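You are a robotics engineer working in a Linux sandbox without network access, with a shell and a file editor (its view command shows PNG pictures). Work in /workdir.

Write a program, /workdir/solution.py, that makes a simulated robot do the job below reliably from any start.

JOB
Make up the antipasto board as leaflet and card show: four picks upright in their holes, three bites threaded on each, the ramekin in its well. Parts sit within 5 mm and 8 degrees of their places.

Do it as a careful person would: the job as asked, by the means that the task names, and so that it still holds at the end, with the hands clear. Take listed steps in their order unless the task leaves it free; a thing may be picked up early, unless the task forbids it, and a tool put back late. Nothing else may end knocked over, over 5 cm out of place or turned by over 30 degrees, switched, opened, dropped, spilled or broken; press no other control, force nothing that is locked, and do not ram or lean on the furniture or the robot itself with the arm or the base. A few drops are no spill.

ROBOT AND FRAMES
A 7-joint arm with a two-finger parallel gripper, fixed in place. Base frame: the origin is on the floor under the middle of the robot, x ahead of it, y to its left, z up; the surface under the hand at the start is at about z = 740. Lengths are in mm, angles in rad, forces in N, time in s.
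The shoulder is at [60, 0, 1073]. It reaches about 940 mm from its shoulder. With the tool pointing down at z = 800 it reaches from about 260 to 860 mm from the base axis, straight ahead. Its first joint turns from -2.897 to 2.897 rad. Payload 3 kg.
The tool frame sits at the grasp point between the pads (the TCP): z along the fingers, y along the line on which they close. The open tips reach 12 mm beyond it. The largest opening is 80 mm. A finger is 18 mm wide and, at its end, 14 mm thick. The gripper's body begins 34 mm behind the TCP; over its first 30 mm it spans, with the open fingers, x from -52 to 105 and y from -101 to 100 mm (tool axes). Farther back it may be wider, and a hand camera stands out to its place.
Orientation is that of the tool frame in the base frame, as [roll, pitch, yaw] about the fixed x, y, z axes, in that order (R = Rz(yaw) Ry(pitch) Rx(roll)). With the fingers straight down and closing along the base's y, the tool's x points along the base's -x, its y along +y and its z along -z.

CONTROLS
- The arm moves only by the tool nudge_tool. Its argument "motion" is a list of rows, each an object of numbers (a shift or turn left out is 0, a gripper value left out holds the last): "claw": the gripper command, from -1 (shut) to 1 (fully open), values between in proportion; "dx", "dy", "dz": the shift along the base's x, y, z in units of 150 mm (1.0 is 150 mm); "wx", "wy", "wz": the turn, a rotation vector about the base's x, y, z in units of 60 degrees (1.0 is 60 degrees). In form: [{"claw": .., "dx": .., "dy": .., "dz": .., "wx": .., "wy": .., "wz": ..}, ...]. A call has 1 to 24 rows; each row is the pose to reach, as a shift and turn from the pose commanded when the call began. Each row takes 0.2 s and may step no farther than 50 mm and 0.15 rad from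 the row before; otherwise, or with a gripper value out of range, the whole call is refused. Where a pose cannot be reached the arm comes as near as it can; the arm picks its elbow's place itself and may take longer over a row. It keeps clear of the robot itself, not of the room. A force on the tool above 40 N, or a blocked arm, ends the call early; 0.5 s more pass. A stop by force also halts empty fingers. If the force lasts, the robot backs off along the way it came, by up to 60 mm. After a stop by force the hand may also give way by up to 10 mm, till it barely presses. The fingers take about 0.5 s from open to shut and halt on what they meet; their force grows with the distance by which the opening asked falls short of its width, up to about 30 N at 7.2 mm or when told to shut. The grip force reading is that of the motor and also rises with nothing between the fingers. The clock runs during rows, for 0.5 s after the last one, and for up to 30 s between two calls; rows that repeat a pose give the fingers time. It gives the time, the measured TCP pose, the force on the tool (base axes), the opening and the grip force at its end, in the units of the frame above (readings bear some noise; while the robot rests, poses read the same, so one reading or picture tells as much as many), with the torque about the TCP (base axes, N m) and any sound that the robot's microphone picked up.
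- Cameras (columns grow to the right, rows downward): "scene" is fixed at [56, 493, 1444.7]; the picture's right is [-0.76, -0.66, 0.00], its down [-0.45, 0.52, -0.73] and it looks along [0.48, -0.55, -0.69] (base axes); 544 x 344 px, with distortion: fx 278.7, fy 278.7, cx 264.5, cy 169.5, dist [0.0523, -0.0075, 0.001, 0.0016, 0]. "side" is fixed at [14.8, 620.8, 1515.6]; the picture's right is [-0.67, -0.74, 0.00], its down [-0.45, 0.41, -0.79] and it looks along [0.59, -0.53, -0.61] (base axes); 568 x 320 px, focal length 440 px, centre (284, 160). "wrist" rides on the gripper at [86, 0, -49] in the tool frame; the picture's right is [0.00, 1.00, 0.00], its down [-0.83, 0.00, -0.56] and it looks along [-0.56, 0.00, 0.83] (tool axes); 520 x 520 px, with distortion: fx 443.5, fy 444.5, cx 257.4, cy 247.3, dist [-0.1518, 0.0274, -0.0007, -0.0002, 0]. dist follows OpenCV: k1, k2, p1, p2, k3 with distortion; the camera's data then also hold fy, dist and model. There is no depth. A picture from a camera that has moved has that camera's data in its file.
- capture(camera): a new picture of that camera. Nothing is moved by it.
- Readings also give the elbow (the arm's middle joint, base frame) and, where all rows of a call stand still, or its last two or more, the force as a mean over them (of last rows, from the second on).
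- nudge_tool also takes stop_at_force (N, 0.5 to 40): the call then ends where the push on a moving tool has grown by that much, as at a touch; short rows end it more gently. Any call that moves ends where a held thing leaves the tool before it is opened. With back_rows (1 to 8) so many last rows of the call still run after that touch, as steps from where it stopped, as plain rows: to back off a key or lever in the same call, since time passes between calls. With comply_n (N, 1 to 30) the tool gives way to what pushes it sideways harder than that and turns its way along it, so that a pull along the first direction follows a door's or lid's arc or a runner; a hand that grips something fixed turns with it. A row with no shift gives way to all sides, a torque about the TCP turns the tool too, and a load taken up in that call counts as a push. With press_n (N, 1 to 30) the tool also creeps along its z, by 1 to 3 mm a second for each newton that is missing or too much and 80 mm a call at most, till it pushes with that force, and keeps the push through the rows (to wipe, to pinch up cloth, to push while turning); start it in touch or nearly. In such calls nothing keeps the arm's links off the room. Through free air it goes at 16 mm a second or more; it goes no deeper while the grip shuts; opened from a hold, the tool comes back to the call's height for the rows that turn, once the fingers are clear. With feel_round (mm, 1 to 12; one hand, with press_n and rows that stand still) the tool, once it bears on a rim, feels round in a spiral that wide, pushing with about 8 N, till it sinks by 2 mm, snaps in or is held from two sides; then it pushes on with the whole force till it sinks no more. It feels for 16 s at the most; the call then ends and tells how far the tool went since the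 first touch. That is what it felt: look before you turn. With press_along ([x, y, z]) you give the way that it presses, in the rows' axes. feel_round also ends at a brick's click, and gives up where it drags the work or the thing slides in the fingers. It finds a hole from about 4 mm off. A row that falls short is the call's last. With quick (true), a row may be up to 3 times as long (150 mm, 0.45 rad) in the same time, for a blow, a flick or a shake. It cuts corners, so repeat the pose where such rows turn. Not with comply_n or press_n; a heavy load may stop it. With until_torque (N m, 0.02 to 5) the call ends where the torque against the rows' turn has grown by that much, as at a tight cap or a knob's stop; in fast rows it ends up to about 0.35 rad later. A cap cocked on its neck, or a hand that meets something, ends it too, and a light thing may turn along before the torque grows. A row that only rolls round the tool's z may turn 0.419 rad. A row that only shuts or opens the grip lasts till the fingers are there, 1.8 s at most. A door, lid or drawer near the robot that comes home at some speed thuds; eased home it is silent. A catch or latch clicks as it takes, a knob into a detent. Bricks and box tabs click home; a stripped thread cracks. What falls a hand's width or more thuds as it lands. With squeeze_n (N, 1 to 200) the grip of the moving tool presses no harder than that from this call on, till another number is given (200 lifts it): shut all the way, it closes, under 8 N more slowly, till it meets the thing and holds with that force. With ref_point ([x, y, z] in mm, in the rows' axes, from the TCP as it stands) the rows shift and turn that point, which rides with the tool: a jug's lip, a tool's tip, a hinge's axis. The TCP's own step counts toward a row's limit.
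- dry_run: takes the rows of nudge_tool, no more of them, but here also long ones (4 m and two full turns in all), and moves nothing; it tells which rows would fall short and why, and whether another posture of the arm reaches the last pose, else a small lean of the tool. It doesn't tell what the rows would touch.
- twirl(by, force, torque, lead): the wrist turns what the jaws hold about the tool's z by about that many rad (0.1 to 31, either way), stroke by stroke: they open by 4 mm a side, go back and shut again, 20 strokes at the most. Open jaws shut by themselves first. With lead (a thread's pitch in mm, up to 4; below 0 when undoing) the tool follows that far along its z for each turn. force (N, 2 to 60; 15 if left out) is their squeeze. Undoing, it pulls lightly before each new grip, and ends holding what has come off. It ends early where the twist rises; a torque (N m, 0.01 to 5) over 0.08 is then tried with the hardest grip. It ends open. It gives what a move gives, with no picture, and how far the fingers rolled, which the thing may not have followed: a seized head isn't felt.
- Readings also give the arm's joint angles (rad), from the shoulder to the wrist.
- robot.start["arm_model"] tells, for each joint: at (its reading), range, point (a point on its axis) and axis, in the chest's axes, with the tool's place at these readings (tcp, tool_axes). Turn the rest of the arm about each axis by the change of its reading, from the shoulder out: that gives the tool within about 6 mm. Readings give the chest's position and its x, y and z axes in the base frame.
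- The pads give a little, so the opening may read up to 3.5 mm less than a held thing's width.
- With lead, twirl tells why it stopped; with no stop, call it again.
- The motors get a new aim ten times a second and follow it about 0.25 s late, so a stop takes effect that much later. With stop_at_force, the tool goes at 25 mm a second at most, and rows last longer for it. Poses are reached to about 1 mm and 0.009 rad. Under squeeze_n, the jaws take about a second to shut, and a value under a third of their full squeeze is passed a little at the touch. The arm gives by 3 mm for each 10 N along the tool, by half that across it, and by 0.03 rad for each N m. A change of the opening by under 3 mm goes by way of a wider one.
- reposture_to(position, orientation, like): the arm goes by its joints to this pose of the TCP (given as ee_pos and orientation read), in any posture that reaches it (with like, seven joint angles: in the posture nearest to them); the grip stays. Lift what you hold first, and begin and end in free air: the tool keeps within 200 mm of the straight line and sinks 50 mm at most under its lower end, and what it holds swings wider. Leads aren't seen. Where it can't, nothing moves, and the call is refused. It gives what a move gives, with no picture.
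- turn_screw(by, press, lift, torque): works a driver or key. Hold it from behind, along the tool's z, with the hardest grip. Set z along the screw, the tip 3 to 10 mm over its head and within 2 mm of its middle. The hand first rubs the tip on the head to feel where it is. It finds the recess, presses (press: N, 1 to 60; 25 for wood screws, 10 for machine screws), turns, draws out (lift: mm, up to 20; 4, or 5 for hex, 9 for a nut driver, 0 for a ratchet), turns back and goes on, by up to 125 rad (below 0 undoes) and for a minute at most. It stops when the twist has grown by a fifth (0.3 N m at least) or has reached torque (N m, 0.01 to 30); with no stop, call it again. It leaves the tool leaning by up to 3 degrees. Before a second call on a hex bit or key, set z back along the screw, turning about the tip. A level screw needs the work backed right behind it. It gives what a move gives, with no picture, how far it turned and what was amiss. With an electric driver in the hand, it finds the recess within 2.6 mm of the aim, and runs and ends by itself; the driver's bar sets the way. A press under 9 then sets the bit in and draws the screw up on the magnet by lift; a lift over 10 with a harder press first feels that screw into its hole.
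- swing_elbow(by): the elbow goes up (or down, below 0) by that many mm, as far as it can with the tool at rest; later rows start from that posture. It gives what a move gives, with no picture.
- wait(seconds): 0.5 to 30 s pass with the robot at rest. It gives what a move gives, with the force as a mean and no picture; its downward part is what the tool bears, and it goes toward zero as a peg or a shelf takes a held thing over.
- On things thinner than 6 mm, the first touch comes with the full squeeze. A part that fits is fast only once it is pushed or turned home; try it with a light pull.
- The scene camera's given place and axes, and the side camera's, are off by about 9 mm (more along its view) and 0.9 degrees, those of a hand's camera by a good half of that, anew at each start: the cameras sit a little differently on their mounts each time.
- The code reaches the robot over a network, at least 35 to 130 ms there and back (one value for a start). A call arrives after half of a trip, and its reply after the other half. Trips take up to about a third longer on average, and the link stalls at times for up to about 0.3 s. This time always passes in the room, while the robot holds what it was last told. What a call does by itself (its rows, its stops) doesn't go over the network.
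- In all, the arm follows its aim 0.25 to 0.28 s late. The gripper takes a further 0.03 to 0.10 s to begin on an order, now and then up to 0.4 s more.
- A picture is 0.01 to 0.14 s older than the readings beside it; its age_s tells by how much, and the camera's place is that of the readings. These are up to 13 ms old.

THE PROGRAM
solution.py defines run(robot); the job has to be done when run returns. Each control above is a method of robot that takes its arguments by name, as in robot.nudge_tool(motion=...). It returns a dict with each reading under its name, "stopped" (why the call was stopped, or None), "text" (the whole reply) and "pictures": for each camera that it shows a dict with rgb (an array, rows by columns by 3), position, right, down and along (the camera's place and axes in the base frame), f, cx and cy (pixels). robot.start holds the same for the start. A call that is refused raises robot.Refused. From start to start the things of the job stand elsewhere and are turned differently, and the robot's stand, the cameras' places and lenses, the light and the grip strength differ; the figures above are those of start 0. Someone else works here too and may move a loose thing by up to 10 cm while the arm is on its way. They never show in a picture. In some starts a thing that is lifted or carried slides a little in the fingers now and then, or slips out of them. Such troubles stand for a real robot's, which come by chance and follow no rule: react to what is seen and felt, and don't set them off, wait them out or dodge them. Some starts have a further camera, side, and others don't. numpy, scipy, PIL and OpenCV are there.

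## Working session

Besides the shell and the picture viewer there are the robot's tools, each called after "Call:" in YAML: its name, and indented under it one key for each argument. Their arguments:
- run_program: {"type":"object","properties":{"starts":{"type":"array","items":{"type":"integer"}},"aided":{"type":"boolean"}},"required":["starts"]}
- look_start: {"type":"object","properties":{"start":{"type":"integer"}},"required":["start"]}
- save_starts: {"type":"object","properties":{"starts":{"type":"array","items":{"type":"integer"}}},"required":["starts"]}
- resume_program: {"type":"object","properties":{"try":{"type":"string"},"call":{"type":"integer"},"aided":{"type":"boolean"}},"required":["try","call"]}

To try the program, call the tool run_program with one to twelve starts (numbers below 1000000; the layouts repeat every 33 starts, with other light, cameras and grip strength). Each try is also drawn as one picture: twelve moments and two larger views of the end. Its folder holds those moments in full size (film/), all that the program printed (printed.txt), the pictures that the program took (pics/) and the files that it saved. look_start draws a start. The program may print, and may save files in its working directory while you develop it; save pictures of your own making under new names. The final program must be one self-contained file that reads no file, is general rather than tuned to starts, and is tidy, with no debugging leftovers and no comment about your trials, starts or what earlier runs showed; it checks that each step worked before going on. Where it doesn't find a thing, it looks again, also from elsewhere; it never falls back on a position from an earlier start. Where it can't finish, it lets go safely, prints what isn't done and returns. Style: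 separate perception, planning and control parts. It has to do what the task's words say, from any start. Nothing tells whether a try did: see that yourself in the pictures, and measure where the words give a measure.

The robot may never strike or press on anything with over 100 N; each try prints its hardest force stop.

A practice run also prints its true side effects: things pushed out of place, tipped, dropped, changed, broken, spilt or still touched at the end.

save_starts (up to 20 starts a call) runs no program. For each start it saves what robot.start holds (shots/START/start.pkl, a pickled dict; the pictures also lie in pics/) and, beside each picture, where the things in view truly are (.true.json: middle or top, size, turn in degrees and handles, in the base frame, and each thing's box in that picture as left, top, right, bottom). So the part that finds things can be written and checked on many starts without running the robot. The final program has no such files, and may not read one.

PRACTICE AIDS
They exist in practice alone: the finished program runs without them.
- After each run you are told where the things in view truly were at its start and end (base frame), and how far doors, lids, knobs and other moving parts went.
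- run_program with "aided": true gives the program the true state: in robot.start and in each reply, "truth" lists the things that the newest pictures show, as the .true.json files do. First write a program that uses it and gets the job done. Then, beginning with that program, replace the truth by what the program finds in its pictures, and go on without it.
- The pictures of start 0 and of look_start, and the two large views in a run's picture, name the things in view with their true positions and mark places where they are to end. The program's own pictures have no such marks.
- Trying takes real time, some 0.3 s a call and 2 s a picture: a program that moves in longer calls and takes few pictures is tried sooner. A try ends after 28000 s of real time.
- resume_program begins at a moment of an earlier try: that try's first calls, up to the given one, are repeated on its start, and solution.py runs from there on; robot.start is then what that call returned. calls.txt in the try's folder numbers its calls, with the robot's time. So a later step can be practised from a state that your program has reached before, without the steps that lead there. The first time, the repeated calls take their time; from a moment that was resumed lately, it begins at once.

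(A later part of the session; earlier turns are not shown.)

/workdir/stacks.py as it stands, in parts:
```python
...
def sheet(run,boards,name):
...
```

View /workdir/v/m108.png

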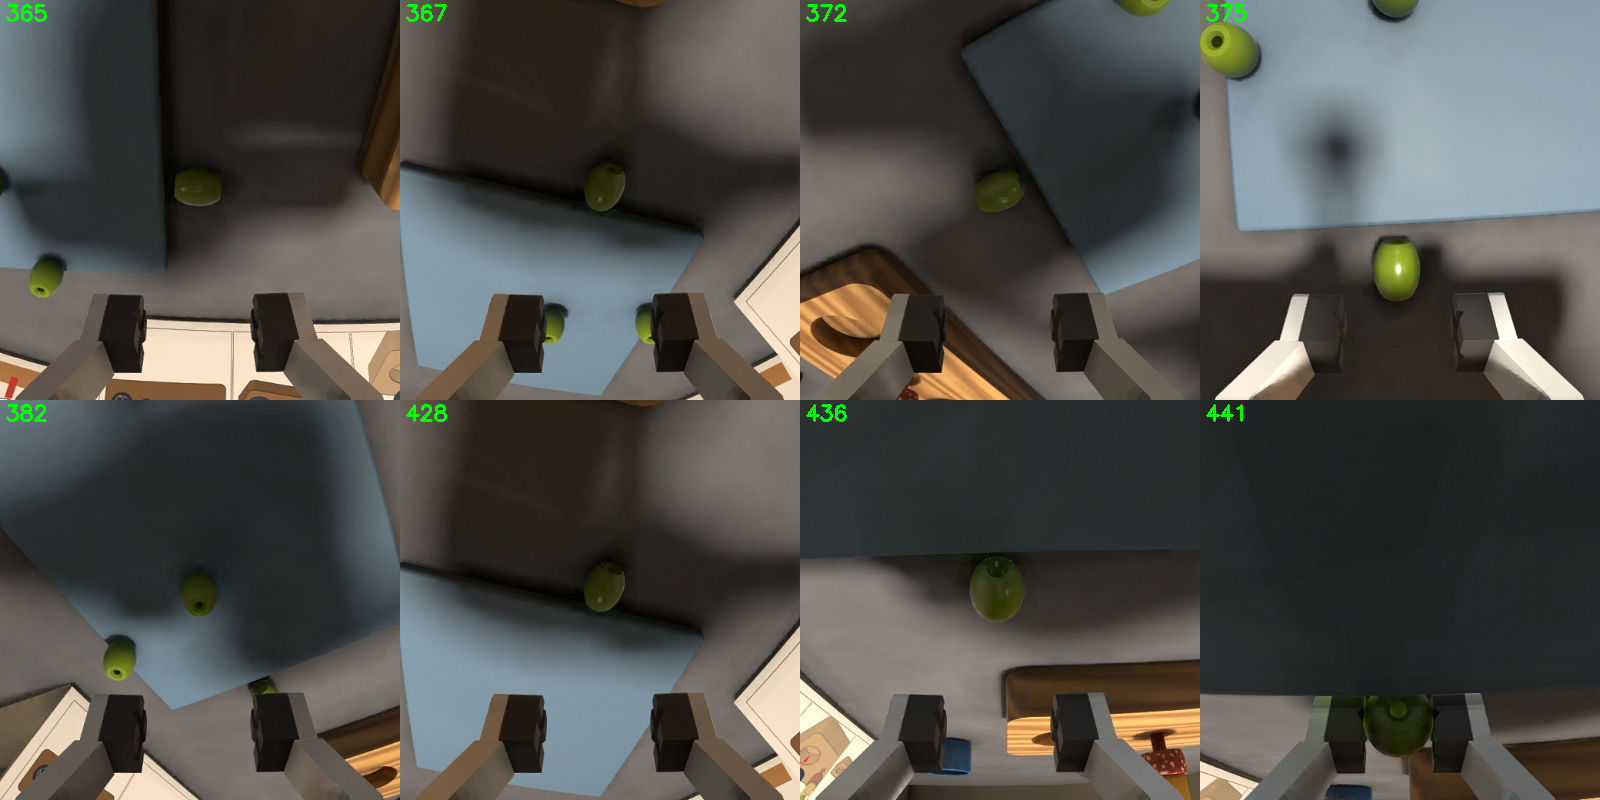

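View /workdir/v/m.png

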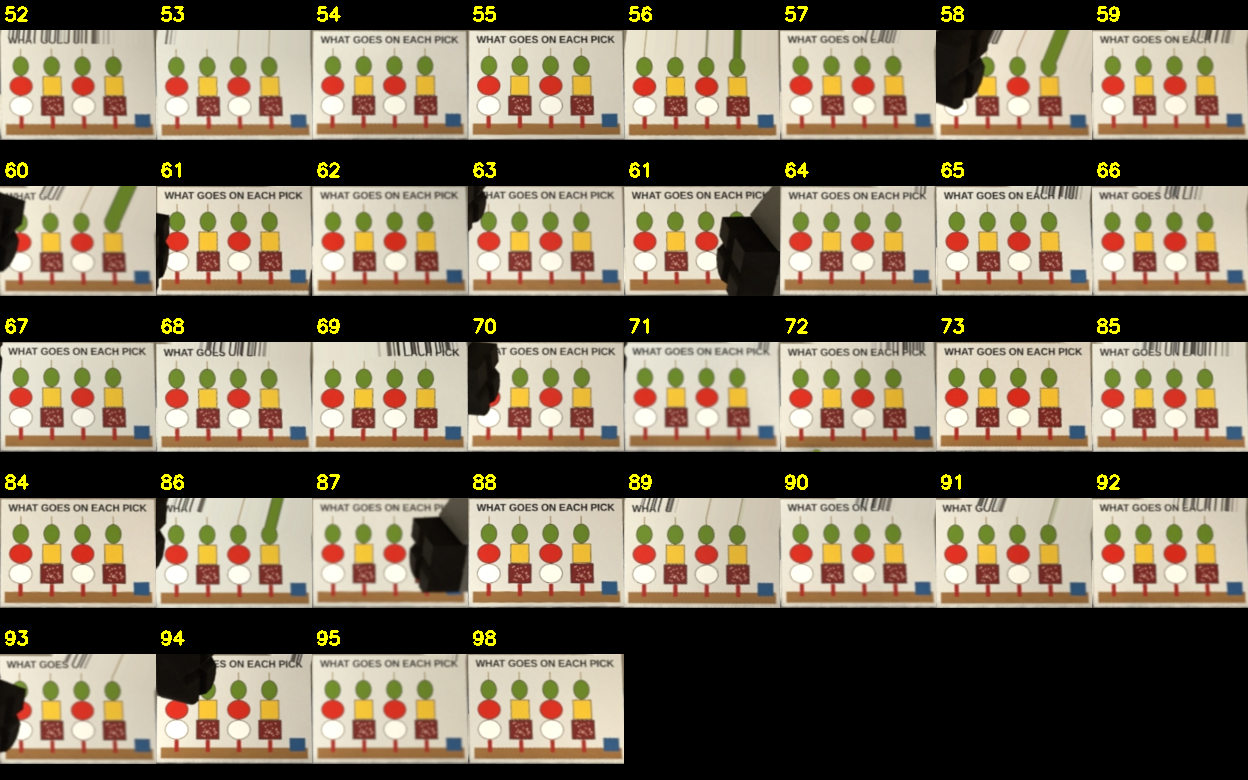

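Call:
run_program:
  starts: [112,113,114,115,116,117,118,119,120,121,122,123]

```text
start 112: the program ran to its end; ended at 828 s after 365 calls; force stops 0; side effects: none; picture: runs/034_start112/film.png
truly, at the start (base frame, mm): antipasto board middle [602.0, 71.0, 756.0], turned -177.0 degrees; cocktail pick middle [683.0, 360.0, 812.0], turned -99.0 degrees; cocktail pick middle [677.0, 321.0, 812.0], turned -99.0 degrees; cocktail pick middle [670.0, 281.0, 812.0], turned -99.0 degrees; cocktail pick middle [664.0, 242.0, 812.0], turned -99.0 degrees; olive ramekin middle [446.0, 276.0, 757.0], turned 95.0 degrees; mozzarella ball middle [664.0, -49.0, 752.0], turned 56.0 degrees; cherry tomato middle [707.0, -266.0, 762.0], turned -49.0 degrees; green olive middle [608.0, -300.0, 762.0], turned 52.0 degrees; salami chunk middle [652.0, -374.0, 748.0], turned -100.0 degrees; cheese cube middle [734.0, -197.0, 760.0], turned -105.0 degrees; green olive middle [817.0, -190.0, 752.0], turned -134.0 degrees; mozzarella ball middle [838.0, -103.0, 752.0], turned 60.0 degrees; cherry tomato middle [500.0, -249.0, 752.0], turned -39.0 degrees; green olive middle [465.0, -106.0, 752.0], turned 73.0 degrees; salami chunk middle [763.0, -101.0, 758.0], turned -43.0 degrees
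truly, at the end (base frame, mm): antipasto board middle [602.0, 71.0, 756.0], turned -177.0 degrees; cocktail pick middle [611.0, 71.0, 816.0], turned 160.0 degrees; cocktail pick middle [708.0, 140.0, 745.0], turned -89.0 degrees; cocktail pick middle [668.0, 74.0, 816.0], turned 161.0 degrees; cocktail pick middle [727.0, 77.0, 816.0], turned -145.0 degrees; olive ramekin middle [446.0, 276.0, 757.0], turned 95.0 degrees; mozzarella ball middle [664.0, -49.0, 752.0], turned 56.0 degrees; cherry tomato middle [707.0, -266.0, 762.0], turned -49.0 degrees; green olive middle [608.0, -300.0, 762.0], turned 52.0 degrees; salami chunk middle [652.0, -374.0, 748.0], turned -100.0 degrees; cheese cube middle [734.0, -197.0, 760.0], turned -105.0 degrees; green olive middle [817.0, -190.0, 752.0], turned -134.0 degrees; mozzarella ball middle [838.0, -103.0, 752.0], turned 60.0 degrees; cherry tomato middle [500.0, -249.0, 752.0], turned -39.0 degrees; green olive middle [465.0, -106.0, 752.0], turned 73.0 degrees; salami chunk middle [763.0, -101.0, 758.0], turned -43.0 degrees
pick 3: the arm was stopped on its way (stopped in row 22: the held thing left the tool; the commanded pose is now the measured one)
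pick 3: the pick is not where it was
pick 4: found no grasp for the pick
pick 4: found no grasp for the pick
pick 4: found no grasp for the pick
pick 4: found no grasp for the pick
pick 4: found no grasp for the pick
pick 4: found no grasp for the pick
pick 4: found no grasp for the pick
pick 4: found no grasp for the pick
pick 4: found no grasp for the pick
pick 4: found no grasp for the pick
pick 4: found no grasp for the pick
pick 4: found no grasp for the pick
pick 4: found no grasp for the pick
Giving up: too many setbacks in one step
Not done: pick 4, mozzarella on pick 1, salami on pick 2, mozzarella on pick 3, salami on pick 4, tomato on pick 1, cheese on pick 2, tomato on pick 3, cheese on pick 4, olive on pick 1, olive on pick 2, olive on pick 3, olive on pick 4, ramekin in its well

start 113: the program ran to its end; ended at 761 s after 388 calls; force stops 0; side effects: none; picture: runs/034_start113/film.png
truly, at the start (base frame, mm): antipasto board middle [569.0, 117.0, 756.0], turned 86.0 degrees; cocktail pick middle [556.0, 442.0, 812.0], turned -98.0 degrees; cocktail pick middle [551.0, 402.0, 812.0], turned -98.0 degrees; cocktail pick middle [546.0, 362.0, 812.0], turned -98.0 degrees; cocktail pick middle [541.0, 323.0, 812.0], turned -98.0 degrees; olive ramekin middle [633.0, 342.0, 757.0], turned -161.0 degrees; mozzarella ball middle [701.0, -302.0, 762.0], turned 3.0 degrees; cherry tomato middle [447.0, -307.0, 752.0], turned -148.0 degrees; green olive middle [508.0, -221.0, 750.0], turned -88.0 degrees; salami chunk middle [772.0, -129.0, 748.0], turned -159.0 degrees; cheese cube middle [678.0, 31.0, 750.0], turned 151.0 degrees; green olive middle [677.0, -58.0, 752.0], turned -119.0 degrees; mozzarella ball middle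 [572.0, -192.0, 762.0], turned 88.0 degrees; cherry tomato middle [654.0, -293.0, 762.0], turned -90.0 degrees; green olive middle [634.0, -246.0, 762.0], turned 102.0 degrees; salami chunk middle [408.0, -247.0, 748.0], turned 19.0 degrees
truly, at the end (base frame, mm): antipasto board middle [569.0, 117.0, 756.0], turned 86.0 degrees; cocktail pick middle [573.0, 165.0, 816.0], turned -57.0 degrees; cocktail pick middle [569.0, 107.0, 816.0], turned 156.0 degrees; cocktail pick middle [564.0, 50.0, 816.0], turned 168.0 degrees; cocktail pick middle [560.0, -8.0, 816.0], turned -153.0 degrees; olive ramekin middle [578.0, 231.0, 771.0], turned 86.0 degrees; mozzarella ball middle [569.0, 108.0, 798.0], turned 88.0 degrees; cherry tomato middle [560.0, -8.0, 823.0], turned -152.0 degrees; green olive middle [568.0, 107.0, 847.0], turned 158.0 degrees; salami chunk middle [573.0, 166.0, 794.0], turned -163.0 degrees; cheese cube middle [564.0, 50.0, 812.0], turned -5.0 degrees; green olive middle [559.0, -8.0, 847.0], turned 133.0 degrees; mozzarella ball middle [560.0, -7.0, 798.0], turned 143.0 degrees; cherry tomato middle [570.0, 108.0, 823.0], turned 25.0 degrees; green olive middle [573.0, 166.0, 834.0], turned 143.0 degrees; salami chunk middle [564.0, 50.0, 794.0], turned 60.0 degrees
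The board is made up.

start 114: the program ran to its end; ended at 765 s after 379 calls; force stops 0; side effects: none; picture: runs/034_start114/film.png
truly, at the start (base frame, mm): antipasto board middle [484.0, 34.0, 756.0], turned -17.0 degrees; cocktail pick middle [536.0, 302.0, 812.0], turned -88.0 degrees; cocktail pick middle [537.0, 262.0, 812.0], turned -88.0 degrees; cocktail pick middle [539.0, 223.0, 812.0], turned -88.0 degrees; cocktail pick middle [540.0, 183.0, 812.0], turned -88.0 degrees; olive ramekin middle [509.0, 499.0, 757.0], turned -27.0 degrees; mozzarella ball middle [642.0, -467.0, 752.0], turned 125.0 degrees; cherry tomato middle [600.0, -335.0, 762.0], turned -60.0 degrees; green olive middle [655.0, -124.0, 752.0], turned -155.0 degrees; salami chunk middle [567.0, -412.0, 748.0], turned 139.0 degrees; cheese cube middle [706.0, -105.0, 750.0], turned -177.0 degrees; green olive middle [547.0, -217.0, 762.0], turned -173.0 degrees; mozzarella ball middle [758.0, -239.0, 752.0], turned 126.0 degrees; cherry tomato middle [350.0, -301.0, 752.0], turned 154.0 degrees; green olive middle [713.0, 23.0, 752.0], turned -107.0 degrees; salami chunk middle [675.0, -352.0, 758.0], turned -3.0 degrees
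truly, at the end (base frame, mm): antipasto board middle [484.0, 34.0, 756.0], turned -17.0 degrees; cocktail pick middle [530.0, 19.0, 816.0], turned -27.0 degrees; cocktail pick middle [475.0, 36.0, 816.0], turned 157.0 degrees; cocktail pick middle [419.0, 53.0, 816.0], turned 172.0 degrees; cocktail pick middle [364.0, 70.0, 816.0], turned -54.0 degrees; olive ramekin middle [595.0, 0.0, 771.0], turned -161.0 degrees; mozzarella ball middle [475.0, 36.0, 798.0], turned -13.0 degrees; cherry tomato middle [364.0, 70.0, 823.0], turned -122.0 degrees; green olive middle [364.0, 71.0, 847.0], turned 128.0 degrees; salami chunk middle [419.0, 54.0, 794.0], turned 91.0 degrees; cheese cube middle [419.0, 53.0, 812.0], turned 72.0 degrees; green olive middle [530.0, 19.0, 834.0], turned -84.0 degrees; mozzarella ball middle [364.0, 70.0, 798.0], turned -99.0 degrees; cherry tomato middle [475.0, 36.0, 823.0], turned -178.0 degrees; green olive middle [475.0, 36.0, 847.0], turned -64.0 degrees; salami chunk middle [531.0, 18.0, 794.0], turned 25.0 degrees
mozzarella on pick 3: the mozzarella does not lie as it was measured
The board is made up.

start 115: the program ran to its end; ended at 764 s after 377 calls; force stops 0; side effects: none; picture: runs/034_start115/film.png
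truly, at the start (base frame, mm): antipasto board middle [516.0, 145.0, 756.0], turned 176.0 degrees; cocktail pick middle [468.0, 384.0, 812.0], turned -106.0 degrees; cocktail pick middle [457.0, 345.0, 812.0], turned -106.0 degrees; cocktail pick middle [446.0, 307.0, 812.0], turned -106.0 degrees; cocktail pick middle [435.0, 268.0, 812.0], turned -106.0 degrees; olive ramekin middle [604.0, 399.0, 757.0], turned 41.0 degrees; mozzarella ball middle [768.0, -159.0, 752.0], turned -89.0 degrees; cherry tomato middle [767.0, -95.0, 752.0], turned 28.0 degrees; green olive middle [643.0, 2.0, 752.0], turned -108.0 degrees; salami chunk middle [446.0, -93.0, 748.0], turned 56.0 degrees; cheese cube middle [551.0, -380.0, 750.0], turned 20.0 degrees; green olive middle [511.0, -47.0, 750.0], turned -88.0 degrees; mozzarella ball middle [475.0, -275.0, 752.0], turned -132.0 degrees; cherry tomato middle [467.0, -220.0, 752.0], turned -139.0 degrees; green olive middle [624.0, -112.0, 762.0], turned -144.0 degrees; salami chunk middle [660.0, -45.0, 758.0], turned -79.0 degrees
truly, at the end (base frame, mm): antipasto board middle [516.0, 145.0, 756.0], turned 176.0 degrees; cocktail pick middle [468.0, 149.0, 816.0], turned -42.0 degrees; cocktail pick middle [525.0, 145.0, 816.0], turned 143.0 degrees; cocktail pick middle [583.0, 140.0, 816.0], turned 166.0 degrees; cocktail pick middle [641.0, 136.0, 816.0], turned 36.0 degrees; olive ramekin middle [402.0, 154.0, 771.0], turned -2.0 degrees; mozzarella ball middle [525.0, 145.0, 798.0], turned -69.0 degrees; cherry tomato middle [525.0, 144.0, 823.0], turned 51.0 degrees; green olive middle [583.0, 140.0, 834.0], turned 127.0 degrees; salami chunk middle [583.0, 141.0, 794.0], turned -144.0 degrees; cheese cube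 middle [467.0, 149.0, 812.0], turned 86.0 degrees; green olive middle [641.0, 136.0, 847.0], turned -163.0 degrees; mozzarella ball middle [640.0, 136.0, 798.0], turned -46.0 degrees; cherry tomato middle [642.0, 136.0, 823.0], turned -128.0 degrees; green olive middle [467.0, 148.0, 834.0], turned -29.0 degrees; salami chunk middle [468.0, 149.0, 794.0], turned 37.0 degrees
The board is made up.

start 116: the program ran to its end; ended at 766 s after 389 calls; force stops 0; side effects: none; picture: runs/034_start116/film.png
truly, at the start (base frame, mm): antipasto board middle [706.0, 151.0, 756.0], turned -91.0 degrees; cocktail pick middle [697.0, 502.0, 812.0], turned -64.0 degrees; cocktail pick middle [714.0, 466.0, 812.0], turned -64.0 degrees; cocktail pick middle [732.0, 430.0, 812.0], turned -64.0 degrees; cocktail pick middle [750.0, 394.0, 812.0], turned -64.0 degrees; olive ramekin middle [444.0, 363.0, 757.0], turned 15.0 degrees; mozzarella ball middle [861.0, -315.0, 752.0], turned -41.0 degrees; cherry tomato middle [711.0, -49.0, 762.0], turned -25.0 degrees; green olive middle [759.0, -350.0, 752.0], turned 49.0 degrees; salami chunk middle [814.0, 186.0, 748.0], turned -130.0 degrees; cheese cube middle [854.0, -180.0, 750.0], turned -160.0 degrees; green olive middle [564.0, 7.0, 752.0], turned 130.0 degrees; mozzarella ball middle [780.0, -237.0, 762.0], turned -91.0 degrees; cherry tomato middle [725.0, -185.0, 762.0], turned -172.0 degrees; green olive middle [598.0, -330.0, 752.0], turned -51.0 degrees; salami chunk middle [482.0, 45.0, 748.0], turned -66.0 degrees
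truly, at the end (base frame, mm): antipasto board middle [706.0, 151.0, 756.0], turned -91.0 degrees; cocktail pick middle [706.0, 161.0, 816.0], turned -126.0 degrees; cocktail pick middle [707.0, 218.0, 816.0], turned -101.0 degrees; cocktail pick middle [708.0, 276.0, 816.0], turned -128.0 degrees; cocktail pick middle [706.0, 102.0, 816.0], turned -4.0 degrees; olive ramekin middle [706.0, 37.0, 771.0], turned -121.0 degrees; mozzarella ball middle [706.0, 160.0, 798.0], turned 168.0 degrees; cherry tomato middle [707.0, 276.0, 823.0], turned -55.0 degrees; green olive middle [705.0, 102.0, 834.0], turned 168.0 degrees; salami chunk middle [706.0, 102.0, 794.0], turned 125.0 degrees; cheese cube middle [706.0, 102.0, 812.0], turned -91.0 degrees; green olive middle [708.0, 277.0, 847.0], turned 161.0 degrees; mozzarella ball middle [708.0, 276.0, 798.0], turned 29.0 degrees; cherry tomato middle [706.0, 160.0, 823.0], turned -54.0 degrees; green olive middle [706.0, 160.0, 847.0], turned 84.0 degrees; salami chunk middle [707.0, 218.0, 794.0], turned -157.0 degrees
The board is made up.

start 117: the program ran to its end; ended at 734 s after 378 calls; force stops 0; side effects: none; picture: runs/034_start117/film.png
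truly, at the start (base frame, mm): antipasto board middle [515.0, 232.0, 756.0], turned 8.0 degrees; cocktail pick middle [553.0, 470.0, 812.0], turned -66.0 degrees; cocktail pick middle [570.0, 433.0, 812.0], turned -66.0 degrees; cocktail pick middle [586.0, 397.0, 812.0], turned -66.0 degrees; cocktail pick middle [602.0, 360.0, 812.0], turned -66.0 degrees; olive ramekin middle [704.0, 418.0, 757.0], turned 135.0 degrees; mozzarella ball middle [704.0, -334.0, 752.0], turned -126.0 degrees; cherry tomato middle [420.0, -53.0, 752.0], turned 90.0 degrees; green olive middle [755.0, -272.0, 752.0], turned -145.0 degrees; salami chunk middle [645.0, 29.0, 748.0], turned 79.0 degrees; cheese cube middle [586.0, -105.0, 760.0], turned -4.0 degrees; green olive middle [670.0, -116.0, 762.0], turned 69.0 degrees; mozzarella ball middle [393.0, -229.0, 752.0], turned -148.0 degrees; cherry tomato middle [548.0, 18.0, 752.0], turned -139.0 degrees; green olive middle [696.0, 93.0, 752.0], turned -59.0 degrees; salami chunk middle [717.0, 165.0, 748.0], turned 178.0 degrees
truly, at the end (base frame, mm): antipasto board middle [515.0, 232.0, 756.0], turned 8.0 degrees; cocktail pick middle [564.0, 238.0, 816.0], turned -162.0 degrees; cocktail pick middle [506.0, 231.0, 816.0], turned -151.0 degrees; cocktail pick middle [448.0, 222.0, 816.0], turned -175.0 degrees; cocktail pick middle [391.0, 215.0, 816.0], turned -26.0 degrees; olive ramekin middle [628.0, 247.0, 771.0], turned 55.0 degrees; mozzarella ball middle [505.0, 231.0, 798.0], turned -149.0 degrees; cherry tomato middle [506.0, 230.0, 823.0], turned 172.0 degrees; green olive middle [563.0, 238.0, 834.0], turned -138.0 degrees; salami chunk middle [448.0, 223.0, 794.0], turned 101.0 degrees; cheese cube middle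 [563.0, 238.0, 812.0], turned 7.0 degrees; green olive middle [448.0, 222.0, 834.0], turned 17.0 degrees; mozzarella ball middle [390.0, 215.0, 798.0], turned -95.0 degrees; cherry tomato middle [390.0, 215.0, 823.0], turned -132.0 degrees; green olive middle [390.0, 215.0, 847.0], turned -81.0 degrees; salami chunk middle [564.0, 238.0, 794.0], turned -159.0 degrees
mozzarella on pick 3: the mozzarella does not lie as it was measured
The board is made up.

start 118: the program ran to its end; ended at 737 s after 367 calls; force stops 0; side effects: none; picture: runs/034_start118/film.png
truly, at the start (base frame, mm): antipasto board middle [604.0, 111.0, 756.0], turned 84.0 degrees; cocktail pick middle [682.0, 489.0, 812.0], turned -98.0 degrees; cocktail pick middle [677.0, 449.0, 812.0], turned -98.0 degrees; cocktail pick middle [671.0, 410.0, 812.0], turned -98.0 degrees; cocktail pick middle [666.0, 370.0, 812.0], turned -98.0 degrees; olive ramekin middle [541.0, 393.0, 757.0], turned 56.0 degrees; mozzarella ball middle [710.0, -364.0, 752.0], turned -81.0 degrees; cherry tomato middle [741.0, 166.0, 752.0], turned 18.0 degrees; green olive middle [403.0, -263.0, 752.0], turned -162.0 degrees; salami chunk middle [477.0, -69.0, 748.0], turned 118.0 degrees; cheese cube middle [833.0, -362.0, 750.0], turned -131.0 degrees; green olive middle [583.0, -94.0, 762.0], turned -43.0 degrees; mozzarella ball middle [613.0, -209.0, 762.0], turned 111.0 degrees; cherry tomato middle [827.0, -285.0, 752.0], turned 5.0 degrees; green olive middle [509.0, -213.0, 752.0], turned -172.0 degrees; salami chunk middle [817.0, -226.0, 748.0], turned 86.0 degrees
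truly, at the end (base frame, mm): antipasto board middle [604.0, 111.0, 756.0], turned 84.0 degrees; cocktail pick middle [609.0, 160.0, 816.0], turned -178.0 degrees; cocktail pick middle [604.0, 102.0, 816.0], turned 145.0 degrees; cocktail pick middle [592.0, -14.0, 816.0], turned -160.0 degrees; olive ramekin middle [616.0, 226.0, 771.0], turned -58.0 degrees; mozzarella ball middle [603.0, 102.0, 798.0], turned -118.0 degrees; cherry tomato middle [592.0, -13.0, 823.0], turned -138.0 degrees; green olive middle [610.0, 160.0, 834.0], turned -123.0 degrees; salami chunk middle [598.0, 44.0, 794.0], turned 142.0 degrees; cheese cube middle [610.0, 160.0, 812.0], turned 85.0 degrees; green olive middle [603.0, 102.0, 847.0], turned -5.0 degrees; mozzarella ball middle [593.0, -14.0, 798.0], turned 45.0 degrees; cherry tomato middle [603.0, 103.0, 823.0], turned 103.0 degrees; green olive middle [597.0, 44.0, 834.0], turned -117.0 degrees; salami chunk middle [608.0, 160.0, 794.0], turned -175.0 degrees; cheese cube middle [597.0, 44.0, 812.0], turned -6.0 degrees
The board is made up.

start 119: the program ran to its end; ended at 880 s after 442 calls; force stops 0; side effects: none; picture: runs/034_start119/film.png
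truly, at the start (base frame, mm): antipasto board middle [319.0, 434.0, 756.0], turned -165.0 degrees; olive ramekin middle [420.0, 678.0, 757.0], turned -43.0 degrees; mozzarella ball middle [496.0, 568.0, 752.0], turned 123.0 degrees; cherry tomato middle [756.0, 310.0, 762.0], turned -2.0 degrees; green olive middle [542.0, 323.0, 762.0], turned 128.0 degrees; salami chunk middle [433.0, 250.0, 748.0], turned -77.0 degrees; cheese cube middle [702.0, 402.0, 755.0], turned 169.0 degrees; green olive middle [532.0, 193.0, 752.0], turned -74.0 degrees; mozzarella ball middle [764.0, 178.0, 752.0], turned 79.0 degrees; cherry tomato middle [595.0, 202.0, 752.0], turned 28.0 degrees; green olive middle [646.0, 293.0, 762.0], turned -36.0 degrees; salami chunk middle [653.0, 81.0, 748.0], turned -52.0 degrees; cheese cube middle [711.0, 274.0, 760.0], turned 74.0 degrees; green olive middle [689.0, 506.0, 752.0], turned 34.0 degrees
truly, at the end (base frame, mm): antipasto board middle [319.0, 434.0, 756.0], turned -165.0 degrees; cocktail pick middle [272.0, 422.0, 816.0], turned -147.0 degrees; cocktail pick middle [327.0, 436.0, 816.0], turned -143.0 degrees; cocktail pick middle [440.0, 466.0, 816.0], turned 9.0 degrees; cocktail pick middle [384.0, 451.0, 816.0], turned -139.0 degrees; olive ramekin middle [208.0, 405.0, 771.0], turned -90.0 degrees; mozzarella ball middle [440.0, 466.0, 798.0], turned 73.0 degrees; cherry tomato middle [327.0, 436.0, 823.0], turned -107.0 degrees; green olive middle [272.0, 421.0, 834.0], turned 24.0 degrees; salami chunk middle [384.0, 451.0, 794.0], turned -33.0 degrees; cheese cube middle [384.0, 450.0, 812.0], turned -166.0 degrees; green olive middle [440.0, 466.0, 847.0], turned -14.0 degrees; mozzarella ball middle [328.0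, 437.0, 798.0], turned -21.0 degrees; cherry tomato middle [440.0, 466.0, 823.0], turned 27.0 degrees; green olive middle [384.0, 451.0, 834.0], turned 8.0 degrees; salami chunk middle [272.0, 422.0, 794.0], turned -47.0 degrees
mozzarella on pick 3: the arm was stopped on its way (stopped in row 24: the held thing left the tool; the commanded pose is now the measured one)
mozzarella on pick 3: the arm was stopped on its way (stopped in row 8: the held thing left the tool; the commanded pose is now the measured one)
olive on pick 2: the olive does not lie as it was measured
The board is made up.

start 120: the program ran to its end; ended at 784 s after 380 calls; force stops 0; side effects: none; picture: runs/034_start120/film.png
truly, at the start (base frame, mm): antipasto board middle [593.0, 150.0, 756.0], turned -90.0 degrees; cocktail pick middle [550.0, 488.0, 812.0], turned -93.0 degrees; cocktail pick middle [548.0, 448.0, 812.0], turned -93.0 degrees; cocktail pick middle [546.0, 408.0, 812.0], turned -93.0 degrees; cocktail pick middle [545.0, 369.0, 812.0], turned -93.0 degrees; olive ramekin middle [434.0, 197.0, 757.0], turned -69.0 degrees; mozzarella ball middle [452.0, -86.0, 752.0], turned -75.0 degrees; cherry tomato middle [696.0, -368.0, 752.0], turned -34.0 degrees; green olive middle [787.0, -216.0, 752.0], turned -175.0 degrees; salami chunk middle [557.0, -288.0, 754.0], turned -67.0 degrees; cheese cube middle [646.0, -99.0, 760.0], turned 3.0 degrees; green olive middle [560.0, -94.0, 762.0], turned 47.0 degrees; mozzarella ball middle [703.0, 171.0, 752.0], turned 99.0 degrees; cherry tomato middle [816.0, -61.0, 752.0], turned -59.0 degrees; green olive middle [458.0, -23.0, 752.0], turned -151.0 degrees; salami chunk middle [448.0,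 -168.0, 748.0], turned 75.0 degrees
truly, at the end (base frame, mm): antipasto board middle [593.0, 150.0, 756.0], turned -90.0 degrees; cocktail pick middle [593.0, 101.0, 816.0], turned -51.0 degrees; cocktail pick middle [593.0, 159.0, 816.0], turned -31.0 degrees; cocktail pick middle [593.0, 217.0, 816.0], turned 178.0 degrees; cocktail pick middle [593.0, 275.0, 816.0], turned -123.0 degrees; olive ramekin middle [593.0, 35.0, 771.0], turned -127.0 degrees; mozzarella ball middle [593.0, 275.0, 798.0], turned 106.0 degrees; cherry tomato middle [593.0, 274.0, 823.0], turned 86.0 degrees; green olive middle [592.0, 102.0, 834.0], turned -129.0 degrees; salami chunk middle [594.0, 101.0, 794.0], turned -143.0 degrees; cheese cube middle [592.0, 217.0, 812.0], turned -90.0 degrees; green olive middle [593.0, 275.0, 847.0], turned 92.0 degrees; mozzarella ball middle [593.0, 159.0, 798.0], turned 114.0 degrees; cherry tomato middle [593.0, 159.0, 823.0], turned -150.0 degrees; green olive middle [593.0, 158.0, 847.0], turned 133.0 degrees; salami chunk middle [592.0, 217.0, 794.0], turned 120.0 degrees
The board is made up.

start 121: the program ran to its end; ended at 809 s after 408 calls; force stops 0; side effects: none; picture: runs/034_start121/film.png
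truly, at the start (base frame, mm): antipasto board middle [554.0, 263.0, 756.0], turned 94.0 degrees; cocktail pick middle [499.0, 585.0, 812.0], turned -110.0 degrees; cocktail pick middle [485.0, 547.0, 812.0], turned -110.0 degrees; cocktail pick middle [471.0, 510.0, 812.0], turned -110.0 degrees; cocktail pick middle [457.0, 472.0, 812.0], turned -110.0 degrees; olive ramekin middle [630.0, 504.0, 757.0], turned 170.0 degrees; mozzarella ball middle [612.0, -93.0, 762.0], turned 118.0 degrees; cherry tomato middle [689.0, 303.0, 752.0], turned -113.0 degrees; green olive middle [687.0, 150.0, 752.0], turned -96.0 degrees; salami chunk middle [470.0, -15.0, 748.0], turned -29.0 degrees; cheese cube middle [831.0, 21.0, 750.0], turned -175.0 degrees; green olive middle [711.0, 95.0, 752.0], turned 154.0 degrees; mozzarella ball middle [577.0, -150.0, 762.0], turned 89.0 degrees; cherry tomato middle [711.0, 201.0, 752.0], turned -175.0 degrees; green olive middle [566.0, -237.0, 752.0], turned 56.0 degrees; salami chunk middle [728.0, -148.0, 754.0], turned -52.0 degrees
truly, at the end (base frame, mm): antipasto board middle [554.0, 263.0, 756.0], turned 94.0 degrees; cocktail pick middle [551.0, 312.0, 816.0], turned 147.0 degrees; cocktail pick middle [564.0, 138.0, 816.0], turned 62.0 degrees; cocktail pick middle [555.0, 254.0, 816.0], turned 149.0 degrees; cocktail pick middle [560.0, 196.0, 816.0], turned 174.0 degrees; olive ramekin middle [547.0, 377.0, 771.0], turned 45.0 degrees; mozzarella ball middle [555.0, 254.0, 798.0], turned -178.0 degrees; cherry tomato middle [563.0, 139.0, 823.0], turned 132.0 degrees; green olive middle [560.0, 196.0, 834.0], turned 163.0 degrees; salami chunk middle [559.0, 196.0, 794.0], turned -85.0 degrees; cheese cube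 middle [550.0, 312.0, 812.0], turned 94.0 degrees; green olive middle [555.0, 253.0, 847.0], turned 52.0 degrees; mozzarella ball middle [563.0, 138.0, 798.0], turned 168.0 degrees; cherry tomato middle [555.0, 255.0, 823.0], turned -156.0 degrees; green olive middle [551.0, 312.0, 834.0], turned 44.0 degrees; salami chunk middle [551.0, 311.0, 794.0], turned 180.0 degrees
tomato on pick 3: the tomato does not lie as it was measured
The board is made up.

start 122: the program ran to its end; ended at 840 s after 419 calls; force stops 0; side effects: none; picture: runs/034_start122/film.png
truly, at the start (base frame, mm): antipasto board middle [632.0, 108.0, 756.0], turned -89.0 degrees; cocktail pick middle [568.0, 451.0, 812.0], turned -95.0 degrees; cocktail pick middle [565.0, 411.0, 812.0], turned -95.0 degrees; cocktail pick middle [562.0, 371.0, 812.0], turned -95.0 degrees; cocktail pick middle [559.0, 331.0, 812.0], turned -95.0 degrees; olive ramekin middle [694.0, 328.0, 757.0], turned 77.0 degrees; mozzarella ball middle [827.0, -183.0, 752.0], turned 48.0 degrees; cherry tomato middle [787.0, 63.0, 752.0], turned -56.0 degrees; green olive middle [594.0, -365.0, 752.0], turned 43.0 degrees; salami chunk middle [625.0, -186.0, 758.0], turned -37.0 degrees; cheese cube middle [588.0, -312.0, 760.0], turned -36.0 degrees; green olive middle [727.0, 48.0, 752.0], turned 55.0 degrees; mozzarella ball middle [429.0, -40.0, 752.0], turned -114.0 degrees; cherry tomato middle [519.0, -5.0, 752.0], turned 41.0 degrees; green olive middle [773.0, -61.0, 752.0], turned 65.0 degrees; salami chunk middle [661.0, -309.0, 758.0], turned 34.0 degrees
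truly, at the end (base frame, mm): antipasto board middle [632.0, 108.0, 756.0], turned -89.0 degrees; cocktail pick middle [632.0, 117.0, 816.0], turned 158.0 degrees; cocktail pick middle [631.0, 175.0, 816.0], turned -125.0 degrees; cocktail pick middle [632.0, 59.0, 816.0], turned 156.0 degrees; cocktail pick middle [630.0, 233.0, 816.0], turned -143.0 degrees; olive ramekin middle [633.0, -7.0, 771.0], turned -88.0 degrees; mozzarella ball middle [632.0, 118.0, 798.0], turned 36.0 degrees; cherry tomato middle [630.0, 232.0, 823.0], turned -27.0 degrees; green olive middle [633.0, 58.0, 834.0], turned 0.0 degrees; salami chunk middle [631.0, 175.0, 794.0], turned -22.0 degrees; cheese cube middle [630.0, 174.0, 812.0], turned -90.0 degrees; green olive middle [631.0, 175.0, 834.0], turned -79.0 degrees; mozzarella ball middle [629.0, 233.0, 798.0], turned 53.0 degrees; cherry tomato middle [632.0, 117.0, 823.0], turned -71.0 degrees; green olive middle [632.0, 116.0, 847.0], turned 125.0 degrees; salami chunk middle [633.0, 59.0, 794.0], turned 95.0 degrees
pick 2: the arm was stopped on its way (stopped in row 7: the held thing left the tool; the commanded pose is now the measured one)
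mozzarella on pick 3: the mozzarella does not lie as it was measured
The board is made up.

start 123: the program ran to its end; ended at 754 s after 372 calls; force stops 0; side effects: none; picture: runs/034_start123/film.png
truly, at the start (base frame, mm): antipasto board middle [513.0, 173.0, 756.0], turned 12.0 degrees; cocktail pick middle [502.0, 456.0, 812.0], turned -63.0 degrees; cocktail pick middle [520.0, 420.0, 812.0], turned -63.0 degrees; cocktail pick middle [539.0, 384.0, 812.0], turned -63.0 degrees; cocktail pick middle [557.0, 349.0, 812.0], turned -63.0 degrees; olive ramekin middle [661.0, 380.0, 757.0], turned -139.0 degrees; mozzarella ball middle [743.0, -27.0, 752.0], turned 92.0 degrees; cherry tomato middle [684.0, -32.0, 752.0], turned -150.0 degrees; green olive middle [751.0, -391.0, 752.0], turned 154.0 degrees; salami chunk middle [778.0, -237.0, 748.0], turned 38.0 degrees; cheese cube middle [688.0, -104.0, 760.0], turned -93.0 degrees; green olive middle [533.0, -180.0, 762.0], turned 155.0 degrees; mozzarella ball middle [632.0, -35.0, 752.0], turned -25.0 degrees; cherry tomato middle [501.0, -376.0, 752.0], turned 175.0 degrees; green olive middle [494.0, -90.0, 752.0], turned 45.0 degrees; salami chunk middle [663.0, -431.0, 748.0], turned -2.0 degrees
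truly, at the end (base frame, mm): antipasto board middle [513.0, 173.0, 756.0], turned 12.0 degrees; cocktail pick middle [561.0, 183.0, 816.0], turned -176.0 degrees; cocktail pick middle [448.0, 160.0, 816.0], turned 8.0 degrees; cocktail pick middle [504.0, 172.0, 816.0], turned 7.0 degrees; cocktail pick middle [391.0, 148.0, 816.0], turned -36.0 degrees; olive ramekin middle [625.0, 197.0, 771.0], turned 102.0 degrees; mozzarella ball middle [504.0, 171.0, 798.0], turned 104.0 degrees; cherry tomato middle [504.0, 171.0, 823.0], turned 163.0 degrees; green olive middle [561.0, 183.0, 834.0], turned 91.0 degrees; salami chunk middle [448.0, 159.0, 794.0], turned 34.0 degrees; cheese cube middle [447.0, 160.0, 812.0], turned 12.0 degrees; green olive middle [505.0, 171.0, 847.0], turned -104.0 degrees; mozzarella ball middle [391.0, 148.0, 798.0], turned 46.0 degrees; cherry tomato middle [391.0, 148.0, 823.0], turned -40.0 degrees; green olive middle [391.0, 148.0, 847.0], turned 26.0 degrees; salami chunk middle [560.0, 183.0, 794.0], turned 145.0 degrees
The board is made up.
```

```bash
cd /workdir && cmp solution.py v/final_a.py && echo same && wc -l solution.py && python3 -c "import stacks; stacks.sheet('034',{113:(569,117,86),114:(484,34,-17),115:(516,145,176),116:(706,151,-91),117:(515,232,8),118:(604,111,84),119:(319,434,-165),120:(593,150,-90),121:(554,263,94),122:(632,108,-89),123:(513,173,12)},'v/st.png')" && ls runs/034_start112 && cat runs/034_start112/printed.txt | tail -40
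```

```text
same
1957 solution.py
calls.txt
film
film.png
pics
printed.txt
solution.py
pick 3: the arm was stopped on its way (stopped in row 22: the held thing left the tool; the commanded pose is now the measured one)
pick 3: the pick is not where it was
pick 4: found no grasp for the pick
pick 4: found no grasp for the pick
pick 4: found no grasp for the pick
pick 4: found no grasp for the pick
pick 4: found no grasp for the pick
pick 4: found no grasp for the pick
pick 4: found no grasp for the pick
pick 4: found no grasp for the pick
pick 4: found no grasp for the pick
pick 4: found no grasp for the pick
pick 4: found no grasp for the pick
pick 4: found no grasp for the pick
pick 4: found no grasp for the pick
Giving up: too many setbacks in one step
Not done: pick 4, mozzarella on pick 1, salami on pick 2, mozzarella on pick 3, salami on pick 4, tomato on pick 1, cheese on pick 2, tomato on pick 3, cheese on pick 4, olive on pick 1, olive on pick 2, olive on pick 3, olive on pick 4, ramekin in its well
```

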